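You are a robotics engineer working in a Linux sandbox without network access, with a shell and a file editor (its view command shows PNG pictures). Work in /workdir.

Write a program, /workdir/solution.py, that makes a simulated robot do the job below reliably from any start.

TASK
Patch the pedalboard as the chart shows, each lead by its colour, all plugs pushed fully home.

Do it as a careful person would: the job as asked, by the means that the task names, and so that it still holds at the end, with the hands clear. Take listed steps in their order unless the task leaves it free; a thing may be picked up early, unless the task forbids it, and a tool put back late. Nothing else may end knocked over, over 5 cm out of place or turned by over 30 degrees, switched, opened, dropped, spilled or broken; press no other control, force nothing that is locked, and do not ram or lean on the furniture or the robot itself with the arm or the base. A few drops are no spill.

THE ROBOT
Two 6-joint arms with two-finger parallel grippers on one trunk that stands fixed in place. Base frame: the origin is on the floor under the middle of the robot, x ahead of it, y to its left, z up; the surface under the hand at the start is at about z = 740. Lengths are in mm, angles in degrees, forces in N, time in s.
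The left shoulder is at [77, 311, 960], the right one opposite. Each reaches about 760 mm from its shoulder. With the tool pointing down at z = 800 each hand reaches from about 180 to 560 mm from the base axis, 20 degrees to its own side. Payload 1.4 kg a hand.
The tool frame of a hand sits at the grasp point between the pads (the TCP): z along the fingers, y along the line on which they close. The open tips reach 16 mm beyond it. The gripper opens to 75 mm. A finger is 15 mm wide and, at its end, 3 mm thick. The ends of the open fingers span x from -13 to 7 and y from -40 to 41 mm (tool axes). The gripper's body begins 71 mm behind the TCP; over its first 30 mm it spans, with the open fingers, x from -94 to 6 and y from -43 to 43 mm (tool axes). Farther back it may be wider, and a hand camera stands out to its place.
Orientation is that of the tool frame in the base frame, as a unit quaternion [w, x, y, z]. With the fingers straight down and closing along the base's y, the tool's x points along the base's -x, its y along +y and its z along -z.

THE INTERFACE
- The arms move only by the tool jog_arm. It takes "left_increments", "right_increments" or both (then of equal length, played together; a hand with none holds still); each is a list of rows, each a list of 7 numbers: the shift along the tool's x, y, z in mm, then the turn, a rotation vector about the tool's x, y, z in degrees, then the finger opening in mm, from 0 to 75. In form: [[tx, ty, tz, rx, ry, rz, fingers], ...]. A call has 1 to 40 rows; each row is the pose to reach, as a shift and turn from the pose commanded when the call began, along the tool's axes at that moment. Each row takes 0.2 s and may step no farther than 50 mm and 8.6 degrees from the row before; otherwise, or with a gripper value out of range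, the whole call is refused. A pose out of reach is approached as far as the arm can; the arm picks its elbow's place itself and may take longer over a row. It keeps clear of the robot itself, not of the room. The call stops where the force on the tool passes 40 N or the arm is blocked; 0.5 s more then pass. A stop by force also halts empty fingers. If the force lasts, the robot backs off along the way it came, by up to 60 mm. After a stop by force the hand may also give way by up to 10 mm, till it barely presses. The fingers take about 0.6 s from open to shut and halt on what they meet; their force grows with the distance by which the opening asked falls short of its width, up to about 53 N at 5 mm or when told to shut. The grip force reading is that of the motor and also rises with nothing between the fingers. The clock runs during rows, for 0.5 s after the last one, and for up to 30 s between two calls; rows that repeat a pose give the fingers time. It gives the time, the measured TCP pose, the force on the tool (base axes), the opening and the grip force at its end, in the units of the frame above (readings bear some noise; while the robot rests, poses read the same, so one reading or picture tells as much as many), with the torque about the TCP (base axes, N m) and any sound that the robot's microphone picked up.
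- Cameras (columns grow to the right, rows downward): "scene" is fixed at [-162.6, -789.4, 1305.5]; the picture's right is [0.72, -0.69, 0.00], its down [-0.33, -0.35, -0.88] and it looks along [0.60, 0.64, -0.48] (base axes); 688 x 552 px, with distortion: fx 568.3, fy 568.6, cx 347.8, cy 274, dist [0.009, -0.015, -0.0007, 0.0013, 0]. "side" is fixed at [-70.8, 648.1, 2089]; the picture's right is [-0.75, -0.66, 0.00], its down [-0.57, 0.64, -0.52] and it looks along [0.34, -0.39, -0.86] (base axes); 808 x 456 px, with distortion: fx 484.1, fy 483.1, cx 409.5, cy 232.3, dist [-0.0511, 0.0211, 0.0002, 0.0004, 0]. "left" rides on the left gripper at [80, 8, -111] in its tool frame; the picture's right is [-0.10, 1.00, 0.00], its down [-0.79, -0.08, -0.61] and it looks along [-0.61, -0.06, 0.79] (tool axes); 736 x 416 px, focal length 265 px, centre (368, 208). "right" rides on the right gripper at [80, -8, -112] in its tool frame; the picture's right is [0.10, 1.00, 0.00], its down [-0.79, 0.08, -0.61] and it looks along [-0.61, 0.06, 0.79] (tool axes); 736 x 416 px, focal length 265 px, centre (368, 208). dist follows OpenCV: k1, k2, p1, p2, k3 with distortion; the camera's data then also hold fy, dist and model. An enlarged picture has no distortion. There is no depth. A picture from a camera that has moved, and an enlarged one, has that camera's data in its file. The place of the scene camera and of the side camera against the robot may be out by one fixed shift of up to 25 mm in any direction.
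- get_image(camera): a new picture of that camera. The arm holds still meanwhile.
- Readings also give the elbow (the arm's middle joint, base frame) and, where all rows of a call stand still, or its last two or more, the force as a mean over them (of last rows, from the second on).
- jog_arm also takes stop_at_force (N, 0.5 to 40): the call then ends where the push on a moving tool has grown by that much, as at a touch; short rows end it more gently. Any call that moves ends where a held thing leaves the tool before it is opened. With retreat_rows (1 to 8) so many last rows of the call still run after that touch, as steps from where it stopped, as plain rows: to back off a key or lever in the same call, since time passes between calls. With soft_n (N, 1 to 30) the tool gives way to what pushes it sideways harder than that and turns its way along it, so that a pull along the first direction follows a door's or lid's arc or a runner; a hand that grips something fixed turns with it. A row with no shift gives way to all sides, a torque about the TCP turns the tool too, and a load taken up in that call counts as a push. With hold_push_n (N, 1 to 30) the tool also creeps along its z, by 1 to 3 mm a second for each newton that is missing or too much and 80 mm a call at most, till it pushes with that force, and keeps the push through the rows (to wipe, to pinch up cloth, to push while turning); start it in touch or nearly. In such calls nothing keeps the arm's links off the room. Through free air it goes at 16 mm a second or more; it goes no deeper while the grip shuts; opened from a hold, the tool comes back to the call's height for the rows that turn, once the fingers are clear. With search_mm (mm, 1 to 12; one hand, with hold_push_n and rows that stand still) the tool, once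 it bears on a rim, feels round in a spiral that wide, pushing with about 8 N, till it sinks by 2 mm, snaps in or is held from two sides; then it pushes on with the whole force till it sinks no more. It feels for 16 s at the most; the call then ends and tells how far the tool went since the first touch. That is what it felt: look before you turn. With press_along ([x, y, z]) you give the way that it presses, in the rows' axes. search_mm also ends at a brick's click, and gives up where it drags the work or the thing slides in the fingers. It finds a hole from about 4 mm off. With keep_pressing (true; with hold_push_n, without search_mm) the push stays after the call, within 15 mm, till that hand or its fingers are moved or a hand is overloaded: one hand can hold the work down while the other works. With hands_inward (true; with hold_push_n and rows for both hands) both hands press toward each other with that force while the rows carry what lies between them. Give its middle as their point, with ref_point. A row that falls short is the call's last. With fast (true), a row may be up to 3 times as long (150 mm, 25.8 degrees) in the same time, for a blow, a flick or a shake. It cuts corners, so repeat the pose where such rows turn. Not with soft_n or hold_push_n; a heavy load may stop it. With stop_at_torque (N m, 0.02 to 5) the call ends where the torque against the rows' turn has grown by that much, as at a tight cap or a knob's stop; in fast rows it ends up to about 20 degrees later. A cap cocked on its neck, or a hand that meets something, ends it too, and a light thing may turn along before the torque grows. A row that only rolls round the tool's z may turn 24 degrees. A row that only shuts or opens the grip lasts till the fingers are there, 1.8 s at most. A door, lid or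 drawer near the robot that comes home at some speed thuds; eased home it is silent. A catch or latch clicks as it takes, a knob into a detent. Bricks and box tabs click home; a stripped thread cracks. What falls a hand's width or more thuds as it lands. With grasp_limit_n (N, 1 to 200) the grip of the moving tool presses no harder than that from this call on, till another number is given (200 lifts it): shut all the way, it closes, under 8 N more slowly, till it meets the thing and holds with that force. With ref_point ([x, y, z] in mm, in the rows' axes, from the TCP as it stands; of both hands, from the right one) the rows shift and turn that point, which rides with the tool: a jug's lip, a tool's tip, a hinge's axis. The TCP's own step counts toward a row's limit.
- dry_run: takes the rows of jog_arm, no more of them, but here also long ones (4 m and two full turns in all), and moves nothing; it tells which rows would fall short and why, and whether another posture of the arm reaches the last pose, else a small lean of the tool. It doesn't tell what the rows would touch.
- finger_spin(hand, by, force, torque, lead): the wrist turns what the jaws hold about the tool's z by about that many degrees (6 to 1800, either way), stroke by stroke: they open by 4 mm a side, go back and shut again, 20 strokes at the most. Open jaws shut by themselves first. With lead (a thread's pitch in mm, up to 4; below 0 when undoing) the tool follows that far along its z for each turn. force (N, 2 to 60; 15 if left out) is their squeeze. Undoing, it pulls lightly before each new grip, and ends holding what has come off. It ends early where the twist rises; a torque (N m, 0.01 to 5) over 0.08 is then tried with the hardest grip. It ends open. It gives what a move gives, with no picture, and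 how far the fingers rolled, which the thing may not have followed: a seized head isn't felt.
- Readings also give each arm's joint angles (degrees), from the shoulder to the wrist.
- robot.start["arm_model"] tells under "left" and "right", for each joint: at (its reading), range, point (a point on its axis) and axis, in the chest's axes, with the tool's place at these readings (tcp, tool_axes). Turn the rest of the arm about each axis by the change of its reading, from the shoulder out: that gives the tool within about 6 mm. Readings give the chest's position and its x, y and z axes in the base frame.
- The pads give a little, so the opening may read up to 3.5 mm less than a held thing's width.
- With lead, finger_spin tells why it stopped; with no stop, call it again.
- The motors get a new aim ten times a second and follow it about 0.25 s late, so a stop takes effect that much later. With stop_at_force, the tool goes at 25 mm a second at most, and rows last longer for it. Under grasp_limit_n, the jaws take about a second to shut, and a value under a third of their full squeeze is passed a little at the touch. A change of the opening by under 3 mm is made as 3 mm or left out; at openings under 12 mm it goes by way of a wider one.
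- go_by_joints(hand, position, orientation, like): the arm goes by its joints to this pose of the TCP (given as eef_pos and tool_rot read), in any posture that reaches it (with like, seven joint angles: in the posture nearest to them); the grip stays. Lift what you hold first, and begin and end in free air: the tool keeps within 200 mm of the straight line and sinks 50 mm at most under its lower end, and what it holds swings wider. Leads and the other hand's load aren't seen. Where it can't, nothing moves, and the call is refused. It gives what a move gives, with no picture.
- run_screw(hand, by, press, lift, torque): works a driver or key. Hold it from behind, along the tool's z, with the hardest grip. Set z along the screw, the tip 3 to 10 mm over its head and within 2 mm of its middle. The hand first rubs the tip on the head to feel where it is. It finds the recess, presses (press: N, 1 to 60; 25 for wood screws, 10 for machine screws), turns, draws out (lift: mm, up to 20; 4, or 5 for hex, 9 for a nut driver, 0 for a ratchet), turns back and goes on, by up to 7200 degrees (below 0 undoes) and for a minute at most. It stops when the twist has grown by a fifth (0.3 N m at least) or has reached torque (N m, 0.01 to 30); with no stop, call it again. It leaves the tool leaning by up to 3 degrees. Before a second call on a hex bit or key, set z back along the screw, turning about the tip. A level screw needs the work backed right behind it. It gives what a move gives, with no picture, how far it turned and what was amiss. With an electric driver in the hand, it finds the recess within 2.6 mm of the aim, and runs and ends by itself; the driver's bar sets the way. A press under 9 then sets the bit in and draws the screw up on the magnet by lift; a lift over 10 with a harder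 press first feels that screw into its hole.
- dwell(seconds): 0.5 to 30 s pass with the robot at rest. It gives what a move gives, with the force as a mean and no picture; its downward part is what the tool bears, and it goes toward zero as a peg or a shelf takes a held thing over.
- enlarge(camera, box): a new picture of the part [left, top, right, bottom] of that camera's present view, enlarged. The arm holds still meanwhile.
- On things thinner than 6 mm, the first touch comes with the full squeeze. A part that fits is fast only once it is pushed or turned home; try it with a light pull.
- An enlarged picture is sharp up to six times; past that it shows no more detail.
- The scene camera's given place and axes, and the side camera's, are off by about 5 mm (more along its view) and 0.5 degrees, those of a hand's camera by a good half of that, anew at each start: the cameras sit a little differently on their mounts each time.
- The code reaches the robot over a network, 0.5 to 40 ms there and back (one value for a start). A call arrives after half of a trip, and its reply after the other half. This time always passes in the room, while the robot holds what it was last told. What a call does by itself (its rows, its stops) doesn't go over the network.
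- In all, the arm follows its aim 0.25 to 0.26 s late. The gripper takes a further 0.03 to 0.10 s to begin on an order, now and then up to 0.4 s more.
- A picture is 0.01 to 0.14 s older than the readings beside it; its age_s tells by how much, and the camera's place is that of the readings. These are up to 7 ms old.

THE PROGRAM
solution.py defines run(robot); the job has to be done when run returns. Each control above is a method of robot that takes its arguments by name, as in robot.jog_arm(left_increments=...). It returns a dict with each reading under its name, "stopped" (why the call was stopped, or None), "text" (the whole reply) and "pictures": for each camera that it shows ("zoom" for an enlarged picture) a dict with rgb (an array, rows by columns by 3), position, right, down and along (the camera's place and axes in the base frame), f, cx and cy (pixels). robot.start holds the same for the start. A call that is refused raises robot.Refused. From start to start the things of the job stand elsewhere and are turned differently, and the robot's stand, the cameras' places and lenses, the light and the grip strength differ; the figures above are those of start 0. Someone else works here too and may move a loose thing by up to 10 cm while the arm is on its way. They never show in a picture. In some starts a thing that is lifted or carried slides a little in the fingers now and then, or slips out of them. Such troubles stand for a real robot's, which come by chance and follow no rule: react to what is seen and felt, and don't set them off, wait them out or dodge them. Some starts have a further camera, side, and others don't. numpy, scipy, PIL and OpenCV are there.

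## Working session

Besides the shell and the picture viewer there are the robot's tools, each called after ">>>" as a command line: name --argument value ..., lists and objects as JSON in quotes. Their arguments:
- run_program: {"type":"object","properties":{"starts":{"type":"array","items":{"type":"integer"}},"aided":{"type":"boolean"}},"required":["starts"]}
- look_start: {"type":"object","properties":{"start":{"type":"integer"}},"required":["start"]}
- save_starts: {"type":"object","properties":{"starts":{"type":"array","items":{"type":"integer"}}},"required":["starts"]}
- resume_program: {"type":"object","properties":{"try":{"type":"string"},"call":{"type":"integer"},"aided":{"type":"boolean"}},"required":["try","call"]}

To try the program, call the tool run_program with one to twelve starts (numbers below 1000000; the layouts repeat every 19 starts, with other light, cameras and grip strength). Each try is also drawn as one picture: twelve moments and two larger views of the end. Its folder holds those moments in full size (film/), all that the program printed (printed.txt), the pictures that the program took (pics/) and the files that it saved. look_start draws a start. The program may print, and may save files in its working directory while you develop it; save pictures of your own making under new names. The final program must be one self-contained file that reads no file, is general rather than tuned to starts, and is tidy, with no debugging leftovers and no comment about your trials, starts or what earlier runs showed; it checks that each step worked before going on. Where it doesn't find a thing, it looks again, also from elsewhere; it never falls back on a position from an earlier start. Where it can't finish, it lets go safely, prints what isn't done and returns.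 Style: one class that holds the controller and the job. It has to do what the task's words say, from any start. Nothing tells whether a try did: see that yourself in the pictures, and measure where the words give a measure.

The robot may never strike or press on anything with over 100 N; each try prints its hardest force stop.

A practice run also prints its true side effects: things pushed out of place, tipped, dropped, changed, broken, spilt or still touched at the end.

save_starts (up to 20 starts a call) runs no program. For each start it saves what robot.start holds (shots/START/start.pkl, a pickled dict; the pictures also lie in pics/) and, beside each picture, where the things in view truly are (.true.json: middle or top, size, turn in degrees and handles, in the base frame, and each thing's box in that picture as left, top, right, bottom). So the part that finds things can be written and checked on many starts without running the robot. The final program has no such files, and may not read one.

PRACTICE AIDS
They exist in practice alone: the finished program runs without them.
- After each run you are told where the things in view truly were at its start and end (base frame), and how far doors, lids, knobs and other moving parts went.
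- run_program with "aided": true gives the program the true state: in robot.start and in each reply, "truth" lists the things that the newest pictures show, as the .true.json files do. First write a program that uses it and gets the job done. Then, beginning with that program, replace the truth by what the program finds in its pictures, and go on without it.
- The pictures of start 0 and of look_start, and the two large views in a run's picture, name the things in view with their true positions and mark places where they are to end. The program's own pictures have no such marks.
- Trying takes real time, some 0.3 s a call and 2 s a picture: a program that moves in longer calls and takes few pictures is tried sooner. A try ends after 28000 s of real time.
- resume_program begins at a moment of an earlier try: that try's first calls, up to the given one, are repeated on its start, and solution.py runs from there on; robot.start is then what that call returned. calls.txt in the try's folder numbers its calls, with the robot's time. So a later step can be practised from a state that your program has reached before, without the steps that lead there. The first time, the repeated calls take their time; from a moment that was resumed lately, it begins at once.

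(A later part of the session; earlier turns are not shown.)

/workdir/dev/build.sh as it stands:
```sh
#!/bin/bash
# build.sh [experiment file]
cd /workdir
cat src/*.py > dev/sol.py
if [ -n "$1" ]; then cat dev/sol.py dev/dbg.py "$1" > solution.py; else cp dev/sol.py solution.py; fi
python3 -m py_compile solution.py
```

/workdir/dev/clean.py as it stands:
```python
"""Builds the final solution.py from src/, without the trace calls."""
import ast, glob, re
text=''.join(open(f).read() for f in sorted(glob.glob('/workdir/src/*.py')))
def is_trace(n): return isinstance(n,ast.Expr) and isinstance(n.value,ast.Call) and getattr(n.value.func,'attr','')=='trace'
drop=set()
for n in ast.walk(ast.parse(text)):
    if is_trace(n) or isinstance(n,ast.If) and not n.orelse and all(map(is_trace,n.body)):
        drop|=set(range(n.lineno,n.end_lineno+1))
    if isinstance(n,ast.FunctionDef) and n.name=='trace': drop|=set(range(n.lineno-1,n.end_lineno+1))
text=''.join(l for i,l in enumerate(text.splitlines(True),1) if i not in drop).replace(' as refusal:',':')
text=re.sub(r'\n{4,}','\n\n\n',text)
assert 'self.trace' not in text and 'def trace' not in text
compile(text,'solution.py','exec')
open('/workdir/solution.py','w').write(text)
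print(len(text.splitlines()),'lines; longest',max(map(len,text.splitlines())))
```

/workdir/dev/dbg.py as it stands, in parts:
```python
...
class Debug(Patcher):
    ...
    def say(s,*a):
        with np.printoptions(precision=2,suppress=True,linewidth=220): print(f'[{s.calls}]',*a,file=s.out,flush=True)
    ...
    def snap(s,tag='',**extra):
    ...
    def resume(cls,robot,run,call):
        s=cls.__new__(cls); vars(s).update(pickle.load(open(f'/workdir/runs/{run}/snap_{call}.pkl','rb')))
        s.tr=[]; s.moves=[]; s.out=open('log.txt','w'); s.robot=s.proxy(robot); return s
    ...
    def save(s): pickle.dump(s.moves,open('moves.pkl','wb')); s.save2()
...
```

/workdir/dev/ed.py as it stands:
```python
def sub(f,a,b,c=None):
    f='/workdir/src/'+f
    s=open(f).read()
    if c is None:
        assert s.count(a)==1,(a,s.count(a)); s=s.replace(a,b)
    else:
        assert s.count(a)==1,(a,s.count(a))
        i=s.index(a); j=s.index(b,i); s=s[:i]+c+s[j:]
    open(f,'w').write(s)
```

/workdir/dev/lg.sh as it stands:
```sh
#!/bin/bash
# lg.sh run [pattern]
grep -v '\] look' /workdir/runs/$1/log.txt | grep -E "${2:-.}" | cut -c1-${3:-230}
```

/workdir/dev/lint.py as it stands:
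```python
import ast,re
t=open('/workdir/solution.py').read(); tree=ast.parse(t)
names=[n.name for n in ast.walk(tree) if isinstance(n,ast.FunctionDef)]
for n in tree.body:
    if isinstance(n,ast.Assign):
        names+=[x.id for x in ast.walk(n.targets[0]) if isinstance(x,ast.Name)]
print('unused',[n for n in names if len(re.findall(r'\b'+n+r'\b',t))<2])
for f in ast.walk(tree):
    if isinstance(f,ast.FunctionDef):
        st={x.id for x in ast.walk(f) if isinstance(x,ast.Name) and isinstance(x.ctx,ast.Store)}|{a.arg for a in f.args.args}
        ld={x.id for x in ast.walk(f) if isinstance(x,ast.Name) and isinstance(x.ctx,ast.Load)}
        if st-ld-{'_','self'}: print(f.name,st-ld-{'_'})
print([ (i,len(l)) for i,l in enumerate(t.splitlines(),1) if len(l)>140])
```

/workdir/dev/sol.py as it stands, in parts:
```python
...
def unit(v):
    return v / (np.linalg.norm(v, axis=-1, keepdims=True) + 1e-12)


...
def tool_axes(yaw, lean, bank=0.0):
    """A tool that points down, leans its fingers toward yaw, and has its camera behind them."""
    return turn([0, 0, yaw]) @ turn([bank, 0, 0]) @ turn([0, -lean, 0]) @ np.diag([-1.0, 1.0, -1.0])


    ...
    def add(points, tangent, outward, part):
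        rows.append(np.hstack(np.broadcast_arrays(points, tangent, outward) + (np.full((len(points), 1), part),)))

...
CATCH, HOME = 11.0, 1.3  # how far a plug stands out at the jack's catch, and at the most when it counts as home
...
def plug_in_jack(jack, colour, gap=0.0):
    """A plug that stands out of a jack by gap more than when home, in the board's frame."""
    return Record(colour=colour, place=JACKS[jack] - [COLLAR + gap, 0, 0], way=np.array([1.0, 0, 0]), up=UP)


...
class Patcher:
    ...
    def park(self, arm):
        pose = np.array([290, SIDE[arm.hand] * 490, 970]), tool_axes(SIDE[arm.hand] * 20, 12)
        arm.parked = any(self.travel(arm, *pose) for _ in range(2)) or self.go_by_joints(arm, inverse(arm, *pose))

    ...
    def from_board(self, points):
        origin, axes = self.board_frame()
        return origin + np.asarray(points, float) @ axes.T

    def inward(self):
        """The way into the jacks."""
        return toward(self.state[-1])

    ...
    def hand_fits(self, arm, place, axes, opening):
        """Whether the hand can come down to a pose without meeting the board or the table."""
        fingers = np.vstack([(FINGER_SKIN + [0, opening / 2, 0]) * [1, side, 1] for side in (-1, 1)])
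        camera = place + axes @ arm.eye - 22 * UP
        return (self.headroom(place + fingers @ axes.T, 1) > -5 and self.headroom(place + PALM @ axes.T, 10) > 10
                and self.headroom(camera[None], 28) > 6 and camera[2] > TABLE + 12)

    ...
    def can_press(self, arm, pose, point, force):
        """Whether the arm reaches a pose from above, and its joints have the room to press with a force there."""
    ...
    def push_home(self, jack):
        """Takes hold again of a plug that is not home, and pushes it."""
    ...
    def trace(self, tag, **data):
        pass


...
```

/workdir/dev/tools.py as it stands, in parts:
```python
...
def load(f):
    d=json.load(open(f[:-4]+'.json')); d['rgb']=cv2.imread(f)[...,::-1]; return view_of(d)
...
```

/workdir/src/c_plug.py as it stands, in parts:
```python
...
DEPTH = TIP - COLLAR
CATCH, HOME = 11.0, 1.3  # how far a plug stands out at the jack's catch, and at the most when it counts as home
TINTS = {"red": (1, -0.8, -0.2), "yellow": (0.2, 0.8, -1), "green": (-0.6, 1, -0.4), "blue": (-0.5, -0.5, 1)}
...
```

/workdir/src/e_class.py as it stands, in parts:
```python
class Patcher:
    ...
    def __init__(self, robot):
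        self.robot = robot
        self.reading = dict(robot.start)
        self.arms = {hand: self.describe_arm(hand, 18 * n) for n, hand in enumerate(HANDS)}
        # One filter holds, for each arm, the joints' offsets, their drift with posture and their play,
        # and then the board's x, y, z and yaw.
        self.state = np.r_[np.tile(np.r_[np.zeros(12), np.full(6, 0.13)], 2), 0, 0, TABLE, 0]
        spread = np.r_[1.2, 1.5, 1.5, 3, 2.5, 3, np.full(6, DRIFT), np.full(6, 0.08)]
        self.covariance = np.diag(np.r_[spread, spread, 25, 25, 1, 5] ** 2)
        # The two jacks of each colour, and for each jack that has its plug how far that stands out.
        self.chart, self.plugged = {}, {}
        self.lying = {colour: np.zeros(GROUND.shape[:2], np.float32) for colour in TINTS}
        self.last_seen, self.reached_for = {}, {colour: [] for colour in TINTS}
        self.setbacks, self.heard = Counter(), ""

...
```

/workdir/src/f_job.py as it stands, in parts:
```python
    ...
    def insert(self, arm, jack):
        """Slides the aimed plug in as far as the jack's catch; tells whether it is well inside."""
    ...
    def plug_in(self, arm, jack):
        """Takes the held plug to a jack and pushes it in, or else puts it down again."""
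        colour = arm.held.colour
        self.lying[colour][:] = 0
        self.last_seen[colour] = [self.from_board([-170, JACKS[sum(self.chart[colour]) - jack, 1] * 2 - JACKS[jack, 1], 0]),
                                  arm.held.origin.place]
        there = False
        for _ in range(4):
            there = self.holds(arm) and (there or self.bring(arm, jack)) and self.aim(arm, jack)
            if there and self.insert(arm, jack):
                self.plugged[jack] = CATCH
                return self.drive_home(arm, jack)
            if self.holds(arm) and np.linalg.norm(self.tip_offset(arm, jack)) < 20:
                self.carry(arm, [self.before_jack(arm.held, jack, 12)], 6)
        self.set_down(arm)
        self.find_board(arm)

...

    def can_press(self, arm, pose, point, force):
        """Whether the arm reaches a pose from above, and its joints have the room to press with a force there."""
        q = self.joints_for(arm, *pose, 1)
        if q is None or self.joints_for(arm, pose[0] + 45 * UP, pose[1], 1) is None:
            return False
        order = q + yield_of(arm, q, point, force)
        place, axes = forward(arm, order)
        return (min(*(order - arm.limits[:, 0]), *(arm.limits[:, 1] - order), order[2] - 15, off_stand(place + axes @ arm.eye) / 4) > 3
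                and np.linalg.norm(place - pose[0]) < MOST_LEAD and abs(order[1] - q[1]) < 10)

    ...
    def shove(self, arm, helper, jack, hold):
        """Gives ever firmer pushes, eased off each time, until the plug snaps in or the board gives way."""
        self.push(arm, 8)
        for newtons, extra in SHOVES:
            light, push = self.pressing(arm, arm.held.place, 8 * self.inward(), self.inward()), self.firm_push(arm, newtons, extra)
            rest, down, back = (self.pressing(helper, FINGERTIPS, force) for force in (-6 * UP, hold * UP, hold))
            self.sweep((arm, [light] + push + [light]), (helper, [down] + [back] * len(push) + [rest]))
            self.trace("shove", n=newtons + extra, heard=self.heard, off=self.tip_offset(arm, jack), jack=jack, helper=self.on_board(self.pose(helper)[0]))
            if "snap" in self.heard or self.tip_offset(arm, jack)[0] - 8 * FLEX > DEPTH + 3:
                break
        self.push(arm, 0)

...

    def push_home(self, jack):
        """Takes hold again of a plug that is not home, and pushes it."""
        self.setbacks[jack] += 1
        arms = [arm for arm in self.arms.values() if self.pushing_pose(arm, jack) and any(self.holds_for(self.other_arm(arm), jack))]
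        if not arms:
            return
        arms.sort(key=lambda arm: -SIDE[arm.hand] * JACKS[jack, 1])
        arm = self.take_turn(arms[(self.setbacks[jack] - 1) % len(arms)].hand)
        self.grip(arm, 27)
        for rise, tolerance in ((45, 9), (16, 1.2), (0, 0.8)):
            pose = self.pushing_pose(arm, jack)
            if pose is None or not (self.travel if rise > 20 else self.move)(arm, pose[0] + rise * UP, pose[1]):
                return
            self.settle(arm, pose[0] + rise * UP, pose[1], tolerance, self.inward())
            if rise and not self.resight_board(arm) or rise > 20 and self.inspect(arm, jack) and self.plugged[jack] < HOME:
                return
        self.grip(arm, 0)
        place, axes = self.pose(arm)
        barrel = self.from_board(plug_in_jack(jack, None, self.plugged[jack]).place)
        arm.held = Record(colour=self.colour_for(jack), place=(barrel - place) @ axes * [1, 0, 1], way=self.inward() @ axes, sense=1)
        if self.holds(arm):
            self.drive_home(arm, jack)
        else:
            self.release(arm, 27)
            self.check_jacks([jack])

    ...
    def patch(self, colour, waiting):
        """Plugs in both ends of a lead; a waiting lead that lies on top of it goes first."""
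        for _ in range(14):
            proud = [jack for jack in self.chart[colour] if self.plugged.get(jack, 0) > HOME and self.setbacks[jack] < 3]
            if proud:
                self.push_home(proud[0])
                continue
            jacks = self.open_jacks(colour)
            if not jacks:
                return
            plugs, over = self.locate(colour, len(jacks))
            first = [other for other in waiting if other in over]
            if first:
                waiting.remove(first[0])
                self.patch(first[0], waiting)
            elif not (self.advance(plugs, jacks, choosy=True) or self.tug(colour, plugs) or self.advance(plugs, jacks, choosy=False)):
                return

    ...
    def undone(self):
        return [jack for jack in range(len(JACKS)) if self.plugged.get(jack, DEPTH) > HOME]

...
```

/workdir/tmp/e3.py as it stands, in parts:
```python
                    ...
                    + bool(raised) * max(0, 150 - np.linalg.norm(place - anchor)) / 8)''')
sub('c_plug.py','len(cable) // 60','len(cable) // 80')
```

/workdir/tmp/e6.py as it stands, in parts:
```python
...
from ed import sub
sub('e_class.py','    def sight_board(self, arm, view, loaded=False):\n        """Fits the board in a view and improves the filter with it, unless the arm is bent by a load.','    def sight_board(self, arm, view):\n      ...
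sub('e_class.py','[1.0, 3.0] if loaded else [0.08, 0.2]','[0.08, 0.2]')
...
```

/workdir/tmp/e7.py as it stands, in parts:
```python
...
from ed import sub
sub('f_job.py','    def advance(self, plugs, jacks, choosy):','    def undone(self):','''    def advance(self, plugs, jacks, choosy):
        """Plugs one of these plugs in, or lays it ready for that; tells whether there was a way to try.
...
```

```bash
cd /workdir; cat > tmp/r1.py <<'E'
class D2(Debug):
    def pushing_pose(self, arm, jack):
        place = self.from_board(plug_in_jack(jack, None, self.plugged[jack] + 3).place)
        for lean in (54, 50, 46, 40, 34, 28, 22):
            axes = tool_axes(self.state[-1], lean)
            ok=[self.can_press(arm, (place + step * self.inward() - axes @ [0, 0, 8], axes), np.array([0, 0, 8]), 24 * self.inward()) for step in (0, self.plugged[jack])]
            fits=self.hand_fits(arm, place + (self.plugged[jack]+3) * self.inward() - axes @ [0, 0, 8], axes, 20)
            self.say('LEAN',arm.hand,lean,ok,fits)
            if all(ok) and fits:
                return place - axes @ [0, 0, 8], axes
        return None
def run(robot):
    d=D2.resume(robot,'042_start50',1394); d.cap=2700
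    try:
        d.push_home(6); d.push_home(5)
        for arm in d.arms.values(): d.park(arm)
    except RuntimeError: pass
    finally: d.save()
E
dev/build.sh tmp/r1.py; sed -n 1392,1397p runs/042_start50/calls.txt; wc -l runs/042_start50/calls.txt; tail -2 runs/042_start50/log.txt | cut -c1-100
```

```text
1392 1218.6 s jog_arm
1393 1218.6 s get_image
1394 1218.7 s enlarge
1395 1219.1 s dry_run
1396 1219.2 s dry_run
1397 1221.3 s jog_arm
2882 runs/042_start50/calls.txt
[2876] inspect jack=7 gap=0.09 share=0.76 place=[-17.89   0.11   0.05] way=[ 1.   -0.    0.02]
[2876]    TRUE ([514.0, -105.0, 789.0], -77.0, [(array([-5.5,  0.1,  0. ]), 91, 103.0)])
```

>>> resume_program --try "042_start50" --call 1394 --aided true

```text
start 50: the program ran to its end; ended at 1333 s after 101 calls; force stops 0; side effects: none; picture: runs/043_start50/film.png
truly, at the start (base frame, mm): red pedal lead middle [639.0, 523.0, 743.0]; red patch plug middle [528.0, 514.0, 747.0], turned -74.0 degrees; red patch plug middle [540.0, 473.0, 747.0], turned -74.0 degrees; yellow pedal lead middle [644.0, -513.0, 743.0]; yellow patch plug middle [537.0, -486.0, 747.0], turned -94.0 degrees; yellow patch plug middle [532.0, -528.0, 747.0], turned -93.0 degrees; green pedal lead middle [630.0, -597.0, 743.0]; green patch plug middle [519.0, -581.0, 747.0], turned -87.0 degrees; green patch plug middle [524.0, -622.0, 747.0], turned -87.0 degrees; blue pedal lead middle [570.0, 436.0, 743.0]; blue patch plug middle [461.0, 419.0, 747.0], turned -70.0 degrees; blue patch plug middle [475.0, 379.0, 747.0], turned -70.0 degrees
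truly, at the end (base frame, mm): red pedal lead middle [639.0, 523.0, 743.0]; red patch plug middle [528.0, 514.0, 747.0], turned -74.0 degrees; red patch plug middle [540.0, 473.0, 747.0], turned -74.0 degrees; yellow pedal lead middle [355.0, -177.0, 767.0]; yellow patch plug middle [468.0, -247.0, 787.0], turned 102.0 degrees; yellow patch plug middle [440.0, -89.0, 787.0], turned 102.0 degrees; green pedal lead middle [630.0, -597.0, 743.0]; green patch plug middle [519.0, -581.0, 747.0], turned -87.0 degrees; green patch plug middle [524.0, -622.0, 747.0], turned -87.0 degrees; blue pedal lead middle [368.0, -108.0, 774.0]; blue patch plug middle [459.0, -188.0, 787.0], turned -78.0 degrees; blue patch plug middle [419.0, 8.0, 787.0], turned -77.0 degrees
truly, parts that move: teal box left front ear turns from 90 (shut) to 0 (open) degrees: -0 at the start, -0 to -0 on the way, -0 at the end; teal box left side turns from 90 (shut) to 0 (open) degrees: 0 at the start, 0 to 0 on the way, 0 at the end; teal box right side turns from 90 (shut) to 0 (open) degrees: 0 at the start, 0 to 0 on the way, 0 at the end; teal box back wall turns from 90 (shut) to 0 (open) degrees: -0 at the start, -0 to -0 on the way, -0 at the end; teal box right back ear turns from 90 (shut) to 0 (open) degrees: 0 at the start, 0 to 0 on the way, 0 at the end; teal box front wall turns from 90 (shut) to 0 (open) degrees: -0 at the start, -0 to -0 on the way, -0 at the end; teal box inner wall turns from 90 (shut) to 0 (open) degrees: 0 at the start, 0 to 0 on the way, 0 at the end
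```

```bash
cd /workdir; dev/lg.sh 043_start50 'LEAN|shove|holding|stop|inspect|SNAP|held' 170 | uniq | cut -c1-150
```

```text
[1394] SNAP push_home {'jack': 6}
[1394] LEAN left 54 [False, False] True
[1394] LEAN left 50 [False, False] True
[1394] LEAN left 46 [False, False] True
[1394] LEAN left 40 [False, False] True
[1394] LEAN left 34 [False, False] True
[1394] LEAN left 28 [False, False] True
[1394] LEAN left 22 [False, False] True
[1394] LEAN right 54 [np.True_, np.True_] True
[1399] inspect jack=6 gap=14.34 share=0.69 place=[-32.14   0.51   0.38] way=[ 1.   -0.02  0.01]
[1399] LEAN right 54 [np.True_, np.True_] True
[1407] LEAN right 54 [np.True_, np.True_] True
[1411] SNAP drive_home {'hand': 'right', 'jack': 6}
[1417] holding hand=left spot=[  8.  -30.   75.1] yaw=-44.5 slope=-52.0 force=[ -7.46  -1.44 -19.  ]
[1426] shove n=21 heard= off=[16.63 -0.11  1.96] jack=6 helper=[  2.1  -23.97  91.26]
[1428] shove n=23 heard= off=[17.29 -0.08  1.49] jack=6 helper=[  2.13 -24.02  90.87]
[1430] shove n=25 heard= off=[18.11  0.26  1.7 ] jack=6 helper=[  2.92 -23.54  91.01]
[1432] shove n=27 heard= off=[20.81  0.2   2.25] jack=6 helper=[  3.16 -23.17  91.02]
[1434] shove n=29 heard= off=[22.87 -0.09  2.4 ] jack=6 helper=[  2.7  -23.83  90.9 ]
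[1436] shove n=31 heard= off=[23.51  0.22  2.6 ] jack=6 helper=[  2.46 -24.21  90.59]
[1438] shove n=32 heard= off=[24.04  0.11  2.63] jack=6 helper=[  2.92 -24.42  90.8 ]
[1440] stop text=stopped in row 11 (right hand): the arm was blocked; the commanded pose is now the measured one
[1442] shove n=33 heard= off=[23.72 -0.6   2.63] jack=6 helper=[  4.05 -24.7   93.29]
[1444] stop text=stopped in row 13 (right hand): the arm was blocked; the commanded pose is now the measured one
[1446] shove n=34 heard= off=[24.08 -0.35  3.16] jack=6 helper=[  4.18 -24.76  93.42]
[1459] inspect jack=6 gap=6.41 share=0.67 place=[-24.21   0.07   0.05] way=[ 1.   -0.01  0.03]
[1459] SNAP push_home {'jack': 5}
[1459] LEAN left 54 [False, False] True
[1459] LEAN left 50 [False, False] True
[1459] LEAN left 46 [False, False] True
[1459] LEAN left 40 [False, False] True
[1459] LEAN left 34 [False, False] True
[1459] LEAN left 28 [False, False] True
[1459] LEAN left 22 [False, False] True
[1459] LEAN right 54 [np.True_, np.True_] True
[1462] LEAN right 54 [np.True_, np.True_] True
[1467] inspect jack=5 gap=2.97 share=0.89 place=[-20.77   0.43   0.26] way=[ 1.   -0.01  0.01]
[1467] LEAN right 54 [np.True_, np.True_] True
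[1471] LEAN right 54 [np.True_, np.True_] True
[1477] SNAP drive_home {'hand': 'right', 'jack': 5}
[1482] held back strain=[ 0.   -0.41  3.41 -0.78  0.    0.  ] place=[488.23 -44.61 873.75]
[1489] inspect jack=5 gap=2.85 share=0.79 place=[-20.65   0.15   0.33] way=[ 1.   -0.    0.02]
```

```bash
cd /workdir; python3 - <<'E'
import sys; sys.path.insert(0,'dev')
from ed import sub
sub('f_job.py','    def pushing_pose(self, arm, jack):','    def push_home(self, jack):','''    def pushing_pose(self, arm, jack):
        """A pose in which the arm can take hold of the plug in a jack and push hard, or None; a flat hand pushes hardest."""
        place = self.from_board(plug_in_jack(jack, None, self.plugged[jack] + 3).place)
        for lean in (52, 46, 40, 34, 28, 22) if self.setbacks[jack] > 1 else (40, 46, 34, 28, 22):
            axes = tool_axes(self.state[-1], lean)
            poses = [(place + step * self.inward() - axes @ [0, 0, 8], axes) for step in (0, self.plugged[jack])]
            if all(self.can_press(arm, pose, np.array([0, 0, 8]), 24 * self.inward()) for pose in poses):
                return poses[0]
        return None

''')
E
cat > tmp/r1.py <<'E'
def run(robot):
    d=Debug.resume(robot,'042_start50',1394); d.cap=2700
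    try:
        for j in (6,5):
            d.setbacks[j]=1
            for k in range(3):
                if d.plugged[j]>HOME: d.push_home(j)
        for arm in d.arms.values(): d.park(arm)
    except RuntimeError: pass
    finally: d.save()
E
dev/build.sh tmp/r1.py
```

```text
(no output)
```

>>> resume_program --try "042_start50" --call 1394 --aided true

```text
start 50: the program ran to its end; ended at 1695 s after 411 calls; force stops 0; side effects: none; picture: runs/044_start50/film.png
truly, at the start (base frame, mm): red pedal lead middle [639.0, 523.0, 743.0]; red patch plug middle [528.0, 514.0, 747.0], turned -74.0 degrees; red patch plug middle [540.0, 473.0, 747.0], turned -74.0 degrees; yellow pedal lead middle [644.0, -513.0, 743.0]; yellow patch plug middle [537.0, -486.0, 747.0], turned -94.0 degrees; yellow patch plug middle [532.0, -528.0, 747.0], turned -93.0 degrees; green pedal lead middle [630.0, -597.0, 743.0]; green patch plug middle [519.0, -581.0, 747.0], turned -87.0 degrees; green patch plug middle [524.0, -622.0, 747.0], turned -87.0 degrees; blue pedal lead middle [570.0, 436.0, 743.0]; blue patch plug middle [461.0, 419.0, 747.0], turned -70.0 degrees; blue patch plug middle [475.0, 379.0, 747.0], turned -70.0 degrees
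truly, at the end (base frame, mm): red pedal lead middle [639.0, 523.0, 743.0]; red patch plug middle [528.0, 514.0, 747.0], turned -74.0 degrees; red patch plug middle [540.0, 473.0, 747.0], turned -74.0 degrees; yellow pedal lead middle [366.0, -178.0, 766.0]; yellow patch plug middle [482.0, -245.0, 787.0], turned 102.0 degrees; yellow patch plug middle [447.0, -89.0, 787.0], turned 103.0 degrees; green pedal lead middle [630.0, -597.0, 743.0]; green patch plug middle [519.0, -581.0, 747.0], turned -87.0 degrees; green patch plug middle [524.0, -622.0, 747.0], turned -87.0 degrees; blue pedal lead middle [375.0, -109.0, 773.0]; blue patch plug middle [469.0, -187.0, 787.0], turned -77.0 degrees; blue patch plug middle [425.0, 8.0, 787.0], turned -76.0 degrees
truly, parts that move: teal box left front ear turns from 90 (shut) to 0 (open) degrees: -0 at the start, -0 to -0 on the way, -0 at the end
```

```bash
cd /workdir; dev/lg.sh 044_start50 'LEAN|shove|holding|stop|inspect|SNAP|held' 170 | uniq | cut -c1-120
```

```text
[1394] SNAP push_home {'jack': 6}
[1399] inspect jack=6 gap=13.77 share=0.64 place=[-31.57   0.5    0.3 ] way=[ 1.   -0.02  0.01]
[1417] SNAP drive_home {'hand': 'right', 'jack': 6}
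[1423] holding hand=left spot=[  8.  -30.   75.1] yaw=-44.52 slope=-52.0 force=[ -7.46  -1.44 -19.  ]
[1432] shove n=21 heard= off=[17.04  0.43  0.4 ] jack=6 helper=[  3.94 -23.23  90.14]
[1434] shove n=23 heard= off=[17.69  0.21  0.22] jack=6 helper=[  4.74 -22.56  89.72]
[1436] shove n=25 heard= off=[18.01  0.14  0.39] jack=6 helper=[  5.36 -22.31  89.8 ]
[1438] shove n=27 heard= off=[18.37 -0.86  0.26] jack=6 helper=[  5.83 -22.22  90.06]
[1440] shove n=29 heard= off=[22.62 -0.43  2.  ] jack=6 helper=[  5.16 -22.71  90.28]
[1442] shove n=31 heard= off=[27.08 -0.05  3.64] jack=6 helper=[  6.09 -22.28  90.49]
[1444] shove n=32 heard=heard: snap off=[29.24 -0.37  3.2 ] jack=6 helper=[  5.63 -22.96  90.49]
[1457] inspect jack=6 gap=2.46 share=0.9 place=[-20.26   0.05   0.48] way=[ 1.   -0.    0.02]
[1457] SNAP push_home {'jack': 6}
[1465] inspect jack=6 gap=2.06 share=0.76 place=[-19.86   0.06   0.43] way=[ 1.   -0.    0.02]
[1475] SNAP drive_home {'hand': 'right', 'jack': 6}
[1481] holding hand=left spot=[  8.  -30.   75.1] yaw=-44.45 slope=-52.0 force=[ -7.46  -1.44 -19.  ]
[1490] shove n=21 heard= off=[28.4   1.47  2.07] jack=6 helper=[  6.5  -24.64  90.5 ]
[1492] shove n=23 heard= off=[28.7   1.92  1.77] jack=6 helper=[  7.09 -24.21  90.41]
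[1494] shove n=25 heard= off=[28.92  2.    1.77] jack=6 helper=[  7.77 -24.11  90.33]
[1496] shove n=27 heard= off=[29.21  1.44  1.72] jack=6 helper=[  7.61 -24.12  89.67]
[1498] shove n=29 heard= off=[29.68  1.96  1.96] jack=6 helper=[  8.27 -23.68  89.67]
[1500] stop text=stopped in row 12 (right hand): the arm was blocked; the commanded pose is now the measured one
[1502] shove n=31 heard= off=[28.8   1.52  1.31] jack=6 helper=[  8.08 -25.41  92.74]
[1504] stop text=stopped in row 12 (right hand): the arm was blocked; the commanded pose is now the measured one
[1506] shove n=32 heard= off=[28.79  1.46  1.76] jack=6 helper=[  8.09 -25.3   92.58]
[1508] stop text=stopped in row 12 (right hand): the arm was blocked; the commanded pose is now the measured one
[1510] shove n=33 heard= off=[28.85  0.93  1.67] jack=6 helper=[  8.34 -25.39  92.76]
[1512] stop text=stopped in row 12 (right hand): the arm was blocked; the commanded pose is now the measured one
[1514] shove n=34 heard= off=[29.15  0.79  2.25] jack=6 helper=[  7.91 -25.36  92.54]
[1527] inspect jack=6 gap=2.09 share=0.87 place=[-19.89   0.11   0.46] way=[ 1.   -0.    0.03]
[1527] SNAP push_home {'jack': 6}
[1535] inspect jack=6 gap=1.67 share=0.77 place=[-19.47   0.17   0.24] way=[ 1.   -0.01  0.03]
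[1549] SNAP drive_home {'hand': 'right', 'jack': 6}
[1555] holding hand=left spot=[  8.  -30.   75.1] yaw=-44.32 slope=-52.0 force=[ -7.45  -1.48 -19.  ]
[1564] shove n=21 heard= off=[29.18  0.18  1.5 ] jack=6 helper=[  1.95 -24.59  91.15]
[1566] shove n=23 heard= off=[29.53  0.61  1.35] jack=6 helper=[  1.12 -25.05  90.62]
[1568] shove n=25 heard= off=[29.84  0.54  1.33] jack=6 helper=[  1.58 -25.04  90.49]
[1570] shove n=27 heard= off=[30.29  0.13  1.71] jack=6 helper=[  2.41 -24.83  90.91]
[1572] shove n=29 heard= off=[30.56  0.12  2.33] jack=6 helper=[  3.38 -24.42  90.74]
[1574] stop text=stopped in row 12 (right hand): the arm was blocked; the commanded pose is now the measured one
[1576] shove n=31 heard= off=[29.46 -1.17  1.3 ] jack=6 helper=[  3.01 -25.84  93.14]
[1578] stop text=stopped in row 12 (right hand): the arm was blocked; the commanded pose is now the measured one
[1580] shove n=32 heard= off=[29.58 -0.78  1.31] jack=6 helper=[  3.03 -25.79  93.4 ]
[1582] stop text=stopped in row 12 (right hand): the arm was blocked; the commanded pose is now the measured one
[1584] shove n=33 heard= off=[29.64 -0.82  1.72] jack=6 helper=[  3.07 -25.67  93.38]
[1586] stop text=stopped in row 12 (right hand): the arm was blocked; the commanded pose is now the measured one
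[1588] shove n=34 heard= off=[29.3  -0.38  1.19] jack=6 helper=[  3.19 -25.63  93.04]
[1601] inspect jack=6 gap=2.28 share=0.77 place=[-20.08   0.22   0.47] way=[ 1.   -0.01  0.02]
[1601] SNAP push_home {'jack': 5}
[1609] inspect jack=5 gap=2.71 share=0.74 place=[-20.51   0.45   0.32] way=[ 1.   -0.01  0.01]
[1617] SNAP drive_home {'hand': 'right', 'jack': 5}
[1623] holding hand=left spot=[ 8.  70.  75.1] yaw=-38.39 slope=-60.0 force=[ -9.41  -1.9  -24.  ]
[1632] shove n=21 heard=heard: snap off=[29.2  -0.94  1.66] jack=5 helper=[ 2.5  76.95 91.42]
[1645] inspect jack=5 gap=1.79 share=0.8 place=[-19.59   0.04   0.36] way=[1.   0.   0.02]
[1645] SNAP push_home {'jack': 5}
[1653] inspect jack=5 gap=1.84 share=0.89 place=[-19.64   0.03   0.37] way=[ 1.   -0.    0.02]
[1671] SNAP drive_home {'hand': 'right', 'jack': 5}
[1677] holding hand=left spot=[ 8.  70.  75.1] yaw=-38.33 slope=-60.0 force=[ -9.41  -1.9  -24.  ]
[1686] shove n=21 heard= off=[28.21 -1.61  0.83] jack=5 helper=[ 4.2  75.6  92.33]
[1688] shove n=23 heard= off=[28.11 -1.75  0.42] jack=5 helper=[ 4.81 75.96 92.23]
[1690] shove n=25 heard= off=[28.48 -2.14  0.33] jack=5 helper=[ 5.26 76.3  92.23]
[1692] shove n=27 heard= off=[28.91 -2.26  0.38] jack=5 helper=[ 5.75 77.   91.22]
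[1694] shove n=29 heard= off=[29.37 -1.83  0.72] jack=5 helper=[ 5.06 76.49 90.84]
[1696] shove n=31 heard= off=[29.97 -1.99  0.91] jack=5 helper=[ 5.51 76.45 91.14]
[1698] stop text=stopped in row 11 (right hand): the arm was blocked; the commanded pose is now the measured one
[1700] shove n=32 heard= off=[28.95 -1.15  0.98] jack=5 helper=[ 6.04 75.78 92.87]
[1702] stop text=stopped in row 12 (right hand): the arm was blocked; the commanded pose is now the measured one
[1704] shove n=33 heard= off=[28.57 -1.04  1.01] jack=5 helper=[ 6.19 75.84 93.01]
[1706] stop text=stopped in row 12 (right hand): the arm was blocked; the commanded pose is now the measured one
[1708] shove n=34 heard= off=[28.93 -0.78  1.29] jack=5 helper=[ 6.   76.03 92.94]
[1721] inspect jack=5 gap=1.86 share=0.83 place=[-19.66   0.03   0.34] way=[1.   0.   0.02]
[1721] SNAP push_home {'jack': 5}
[1729] inspect jack=5 gap=2.0 share=0.84 place=[-19.8    0.03   0.38] way=[ 1.   -0.    0.02]
[1747] SNAP drive_home {'hand': 'right', 'jack': 5}
[1753] holding hand=left spot=[ 8.  70.  75.1] yaw=-38.25 slope=-60.0 force=[ -9.41  -1.91 -24.  ]
[1762] shove n=21 heard= off=[28.6  -1.32  1.46] jack=5 helper=[ 1.01 75.88 91.41]
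[1764] shove n=23 heard= off=[28.93 -1.09  1.41] jack=5 helper=[ 1.36 75.84 91.35]
[1766] shove n=25 heard= off=[29.2  -1.66  1.25] jack=5 helper=[ 1.33 75.65 91.2 ]
[1768] shove n=27 heard= off=[29.22 -1.57  0.9 ] jack=5 helper=[ 1.34 75.72 91.05]
[1770] shove n=29 heard= off=[29.18 -2.11  0.9 ] jack=5 helper=[ 0.68 75.42 90.57]
[1772] stop text=stopped in row 12 (right hand): the arm was blocked; the commanded pose is now the measured one
[1774] shove n=31 heard= off=[28.13 -0.77 -0.11] jack=5 helper=[ 1.59 75.49 92.1 ]
[1776] stop text=stopped in row 12 (right hand): the arm was blocked; the commanded pose is now the measured one
[1778] shove n=32 heard= off=[28.46 -0.55  0.43] jack=5 helper=[ 1.79 75.46 92.85]
[1780] stop text=stopped in row 12 (right hand): the arm was blocked; the commanded pose is now the measured one
[1782] shove n=33 heard= off=[28.57 -0.5   0.31] jack=5 helper=[ 2.2  75.57 92.94]
[1784] stop text=stopped in row 12 (right hand): the arm was blocked; the commanded pose is now the measured one
[1786] shove n=34 heard= off=[28.66 -0.37  0.7 ] jack=5 helper=[ 1.68 75.3  92.78]
[1799] inspect jack=5 gap=1.95 share=0.9 place=[-19.75   0.06   0.38] way=[ 1.   -0.    0.02]
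```

```bash
cd /workdir; cat > tmp/sn.py <<'E'
import sys,glob,pickle; sys.path.insert(0,'dev')
from tools import *
rows=[]
for r in sorted(glob.glob('runs/03[3-9]_*')+glob.glob('runs/04[02-9]_*')):
    if not os.path.exists(r+'/trace.pkl'): continue
    tr=pickle.load(open(r+'/trace.pkl','rb')); sn={}; 
    full=any(t['tag']=='chart' for t in tr)
    if not full: continue
    last={}
    for t in tr:
        if t['tag']=='shove' and 'snap' in t['heard']:
            sn[t['jack']]=sn.get(t['jack'],0)+1
        if t['tag']=='inspect' and t['share']>.35:
            v=t['view']; s=unit(v.place-t['plug'].place); el=np.degrees(np.arcsin(s[2]))
            rows.append((r[5:],t['call'],t['jack'],t['jack'] in sn,el,t['gap'],t['share'])); last[t['jack']]=t['gap']
    odd=[(j,round(g,1),sn.get(j,0)) for j,g in last.items() if sn.get(j,0)!=1]
    if odd: print(r,odd)
A=np.array([x[3:] for x in rows],float)
for lo,hi in((0,12),(12,20),(20,28),(28,35),(35,45),(45,90)):
    m=(A[:,1]>=lo)&(A[:,1]<hi)
    a=A[m&(A[:,0]==1),2]; b=np.sort(A[m&(A[:,0]==0),2])
    if len(a): print(lo,hi,len(a),'snapped',np.percentile(a,[0,5,50,95,100]).round(2),'unsnapped',len(b),b[:6].round(2))
E
python3 tmp/sn.py
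```

```text
runs/033_start16 [(5, np.float64(1.7), 0), (7, np.float64(12.5), 0)]
runs/033_start2 [(6, np.float64(11.4), 0)]
28 35 54 snapped [-0.55 -0.1   0.55  1.12  2.29] unsnapped 140 [1.89 2.19 2.34 2.46 2.47 2.57]
35 45 203 snapped [-3.3  -0.97 -0.38  0.15  0.79] unsnapped 45 [1.68 3.13 3.48 5.08 5.27 8.66]
45 90 395 snapped [-4.11 -0.85 -0.46 -0.17  3.87] unsnapped 52 [1.38 1.72 1.95 2.04 3.1  3.35]
```

```bash
cd /workdir; grep -n HOME src/*.py | cut -c1-170; python3 - <<'E'
import sys; sys.path.insert(0,'dev')
from ed import sub
sub('c_plug.py','''CATCH, HOME = 11.0, 1.3  # how far a plug stands out at the jack's catch, and at the most when it counts as home''',
 '''CATCH = 11.0  # how far a plug stands out at the jack's catch''')
sub('e_class.py','''        # The two jacks of each colour, and for each jack that has its plug how far that stands out.
        self.chart, self.plugged = {}, {}
''','''        # The two jacks of each colour, how far the plug stands out of each jack that has one, and the jacks heard to snap.
        self.chart, self.plugged, self.snapped = {}, {}, set()
''')
sub('f_job.py','''                self.plugged[jack] = CATCH
''','''                self.plugged[jack] = CATCH
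                self.snapped.discard(jack)
''')
sub('f_job.py','''    def can_press(self, arm, pose, point, force):''','''    def is_home(self, jack):
        """Whether a plug looks flush with its jack, or nearly so and was heard to snap in."""
        return self.plugged.get(jack, DEPTH) < (3.0 if jack in self.snapped else 0.4)

    def can_press(self, arm, pose, point, force):''')
sub('f_job.py','''            if "snap" in self.heard or self.tip_offset''','''            if "snap" in self.heard:
                self.snapped.add(jack)
            if "snap" in self.heard or self.tip_offset''')
sub('f_job.py','and self.plugged[jack] < HOME:','and self.is_home(jack):')
sub('f_job.py','if self.plugged.get(jack, 0) > HOME and self.setbacks[jack] < 3]','if jack in self.plugged and not self.is_home(jack) and self.setbacks[jack] < 3]')
sub('f_job.py','if self.plugged.get(jack, DEPTH) > HOME]','if not self.is_home(jack)]')
E
grep -n HOME src/*.py tmp/*.py dev/dbg.py| cut -c1-100; cat tmp/ly.py | head -30
```

```text
src/c_plug.py:9:CATCH, HOME = 11.0, 1.3  # how far a plug stands out at the jack's catch, and at the most when it counts as home
src/f_job.py:810:            if rise and not self.resight_board(arm) or rise > 20 and self.inspect(arm, jack) and self.plugged[jack] < HOME:
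src/f_job.py:827:            proud = [jack for jack in self.chart[colour] if self.plugged.get(jack, 0) > HOME and self.setbacks[jack] < 3]
src/f_job.py:865:        return [jack for jack in range(len(JACKS)) if self.plugged.get(jack, DEPTH) > HOME]
tmp/r1.py:7:                if d.plugged[j]>HOME: d.push_home(j)
import sys; sys.path.insert(0,'dev')
from tools import *
for r in sorted(glob.glob(f'runs/{sys.argv[1]}')):
    if not os.path.exists(r+'/trace.pkl'): continue
    tr=pickle.load(open(r+'/trace.pkl','rb')); loc=pick=lay=ex=None
    for t in tr:
        if t['tag']=='examine' and 'place' in t: ex=t
        if t['tag']=='picked': pick=t; pex=ex
        if t['tag']=='lay': lay=t; before=loc
        if t['tag']=='located':
            if lay is not None and len(t['plugs'])==2 and t['colour']==before['colour'] and len(before['plugs'])==2:
                w=toward(lay['way']); ps=sorted(t['plugs'],key=lambda p:p[0]@w)
                ch=heading(ps[1][0]-ps[0][0]); sgn=-np.sign(w[1])
                a,b=sgn*wrap(ps[1][1]-ch),-sgn*wrap(ps[0][1]-ch-180)
                hand='l' if lay['arms']['left']['w']<20 and abs(lay['arms']['left']['pose'][0][2]-780)<40 else 'r'
                o=max(before['plugs'],key=lambda p:np.linalg.norm(p[0]-pex['place']))
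                print(r[5:8],r.split('start')[1].rjust(2),t['colour'][0],hand,'held yaw %4d'%pex['yaw'],'other %4d'%wrap(o[1]-pex['yaw']),'d %3d'%np.linalg.norm(o[0]-pex['place']),'s',pick['sense'],'lean',pick['lean'],'from',pex['place'][:2].round(),'touch',lay['touch'][:2].round(),'way %4d'%lay['way'],'-> chord %3d'%np.linalg.norm(ps[1][0]-ps[0][0]),'held %4d far %4d'%(a,b),'BAD' if a+b<0 else '')
            lay=None; loc=t
```

```bash
cd /workdir; python3 dev/clean.py && python3 dev/lint.py; wc solution.py; grep -n "trace\|__import__" solution.py; grep -rl truly runs/041_start38 | head; ls runs/041_start38
```

```text
1870 lines; longest 140
unused ['__init__']
[]
  1870  13333 104901 solution.py
330:    doubt = view.f * np.sqrt(np.trace(covariance[3:, 3:])) / distance + 100 * np.radians(
331:        np.sqrt(np.trace(covariance[:3, :3])))
runs/041_start38/solution.py
calls.txt
film
film.png
pics
printed.txt
solution.py
```

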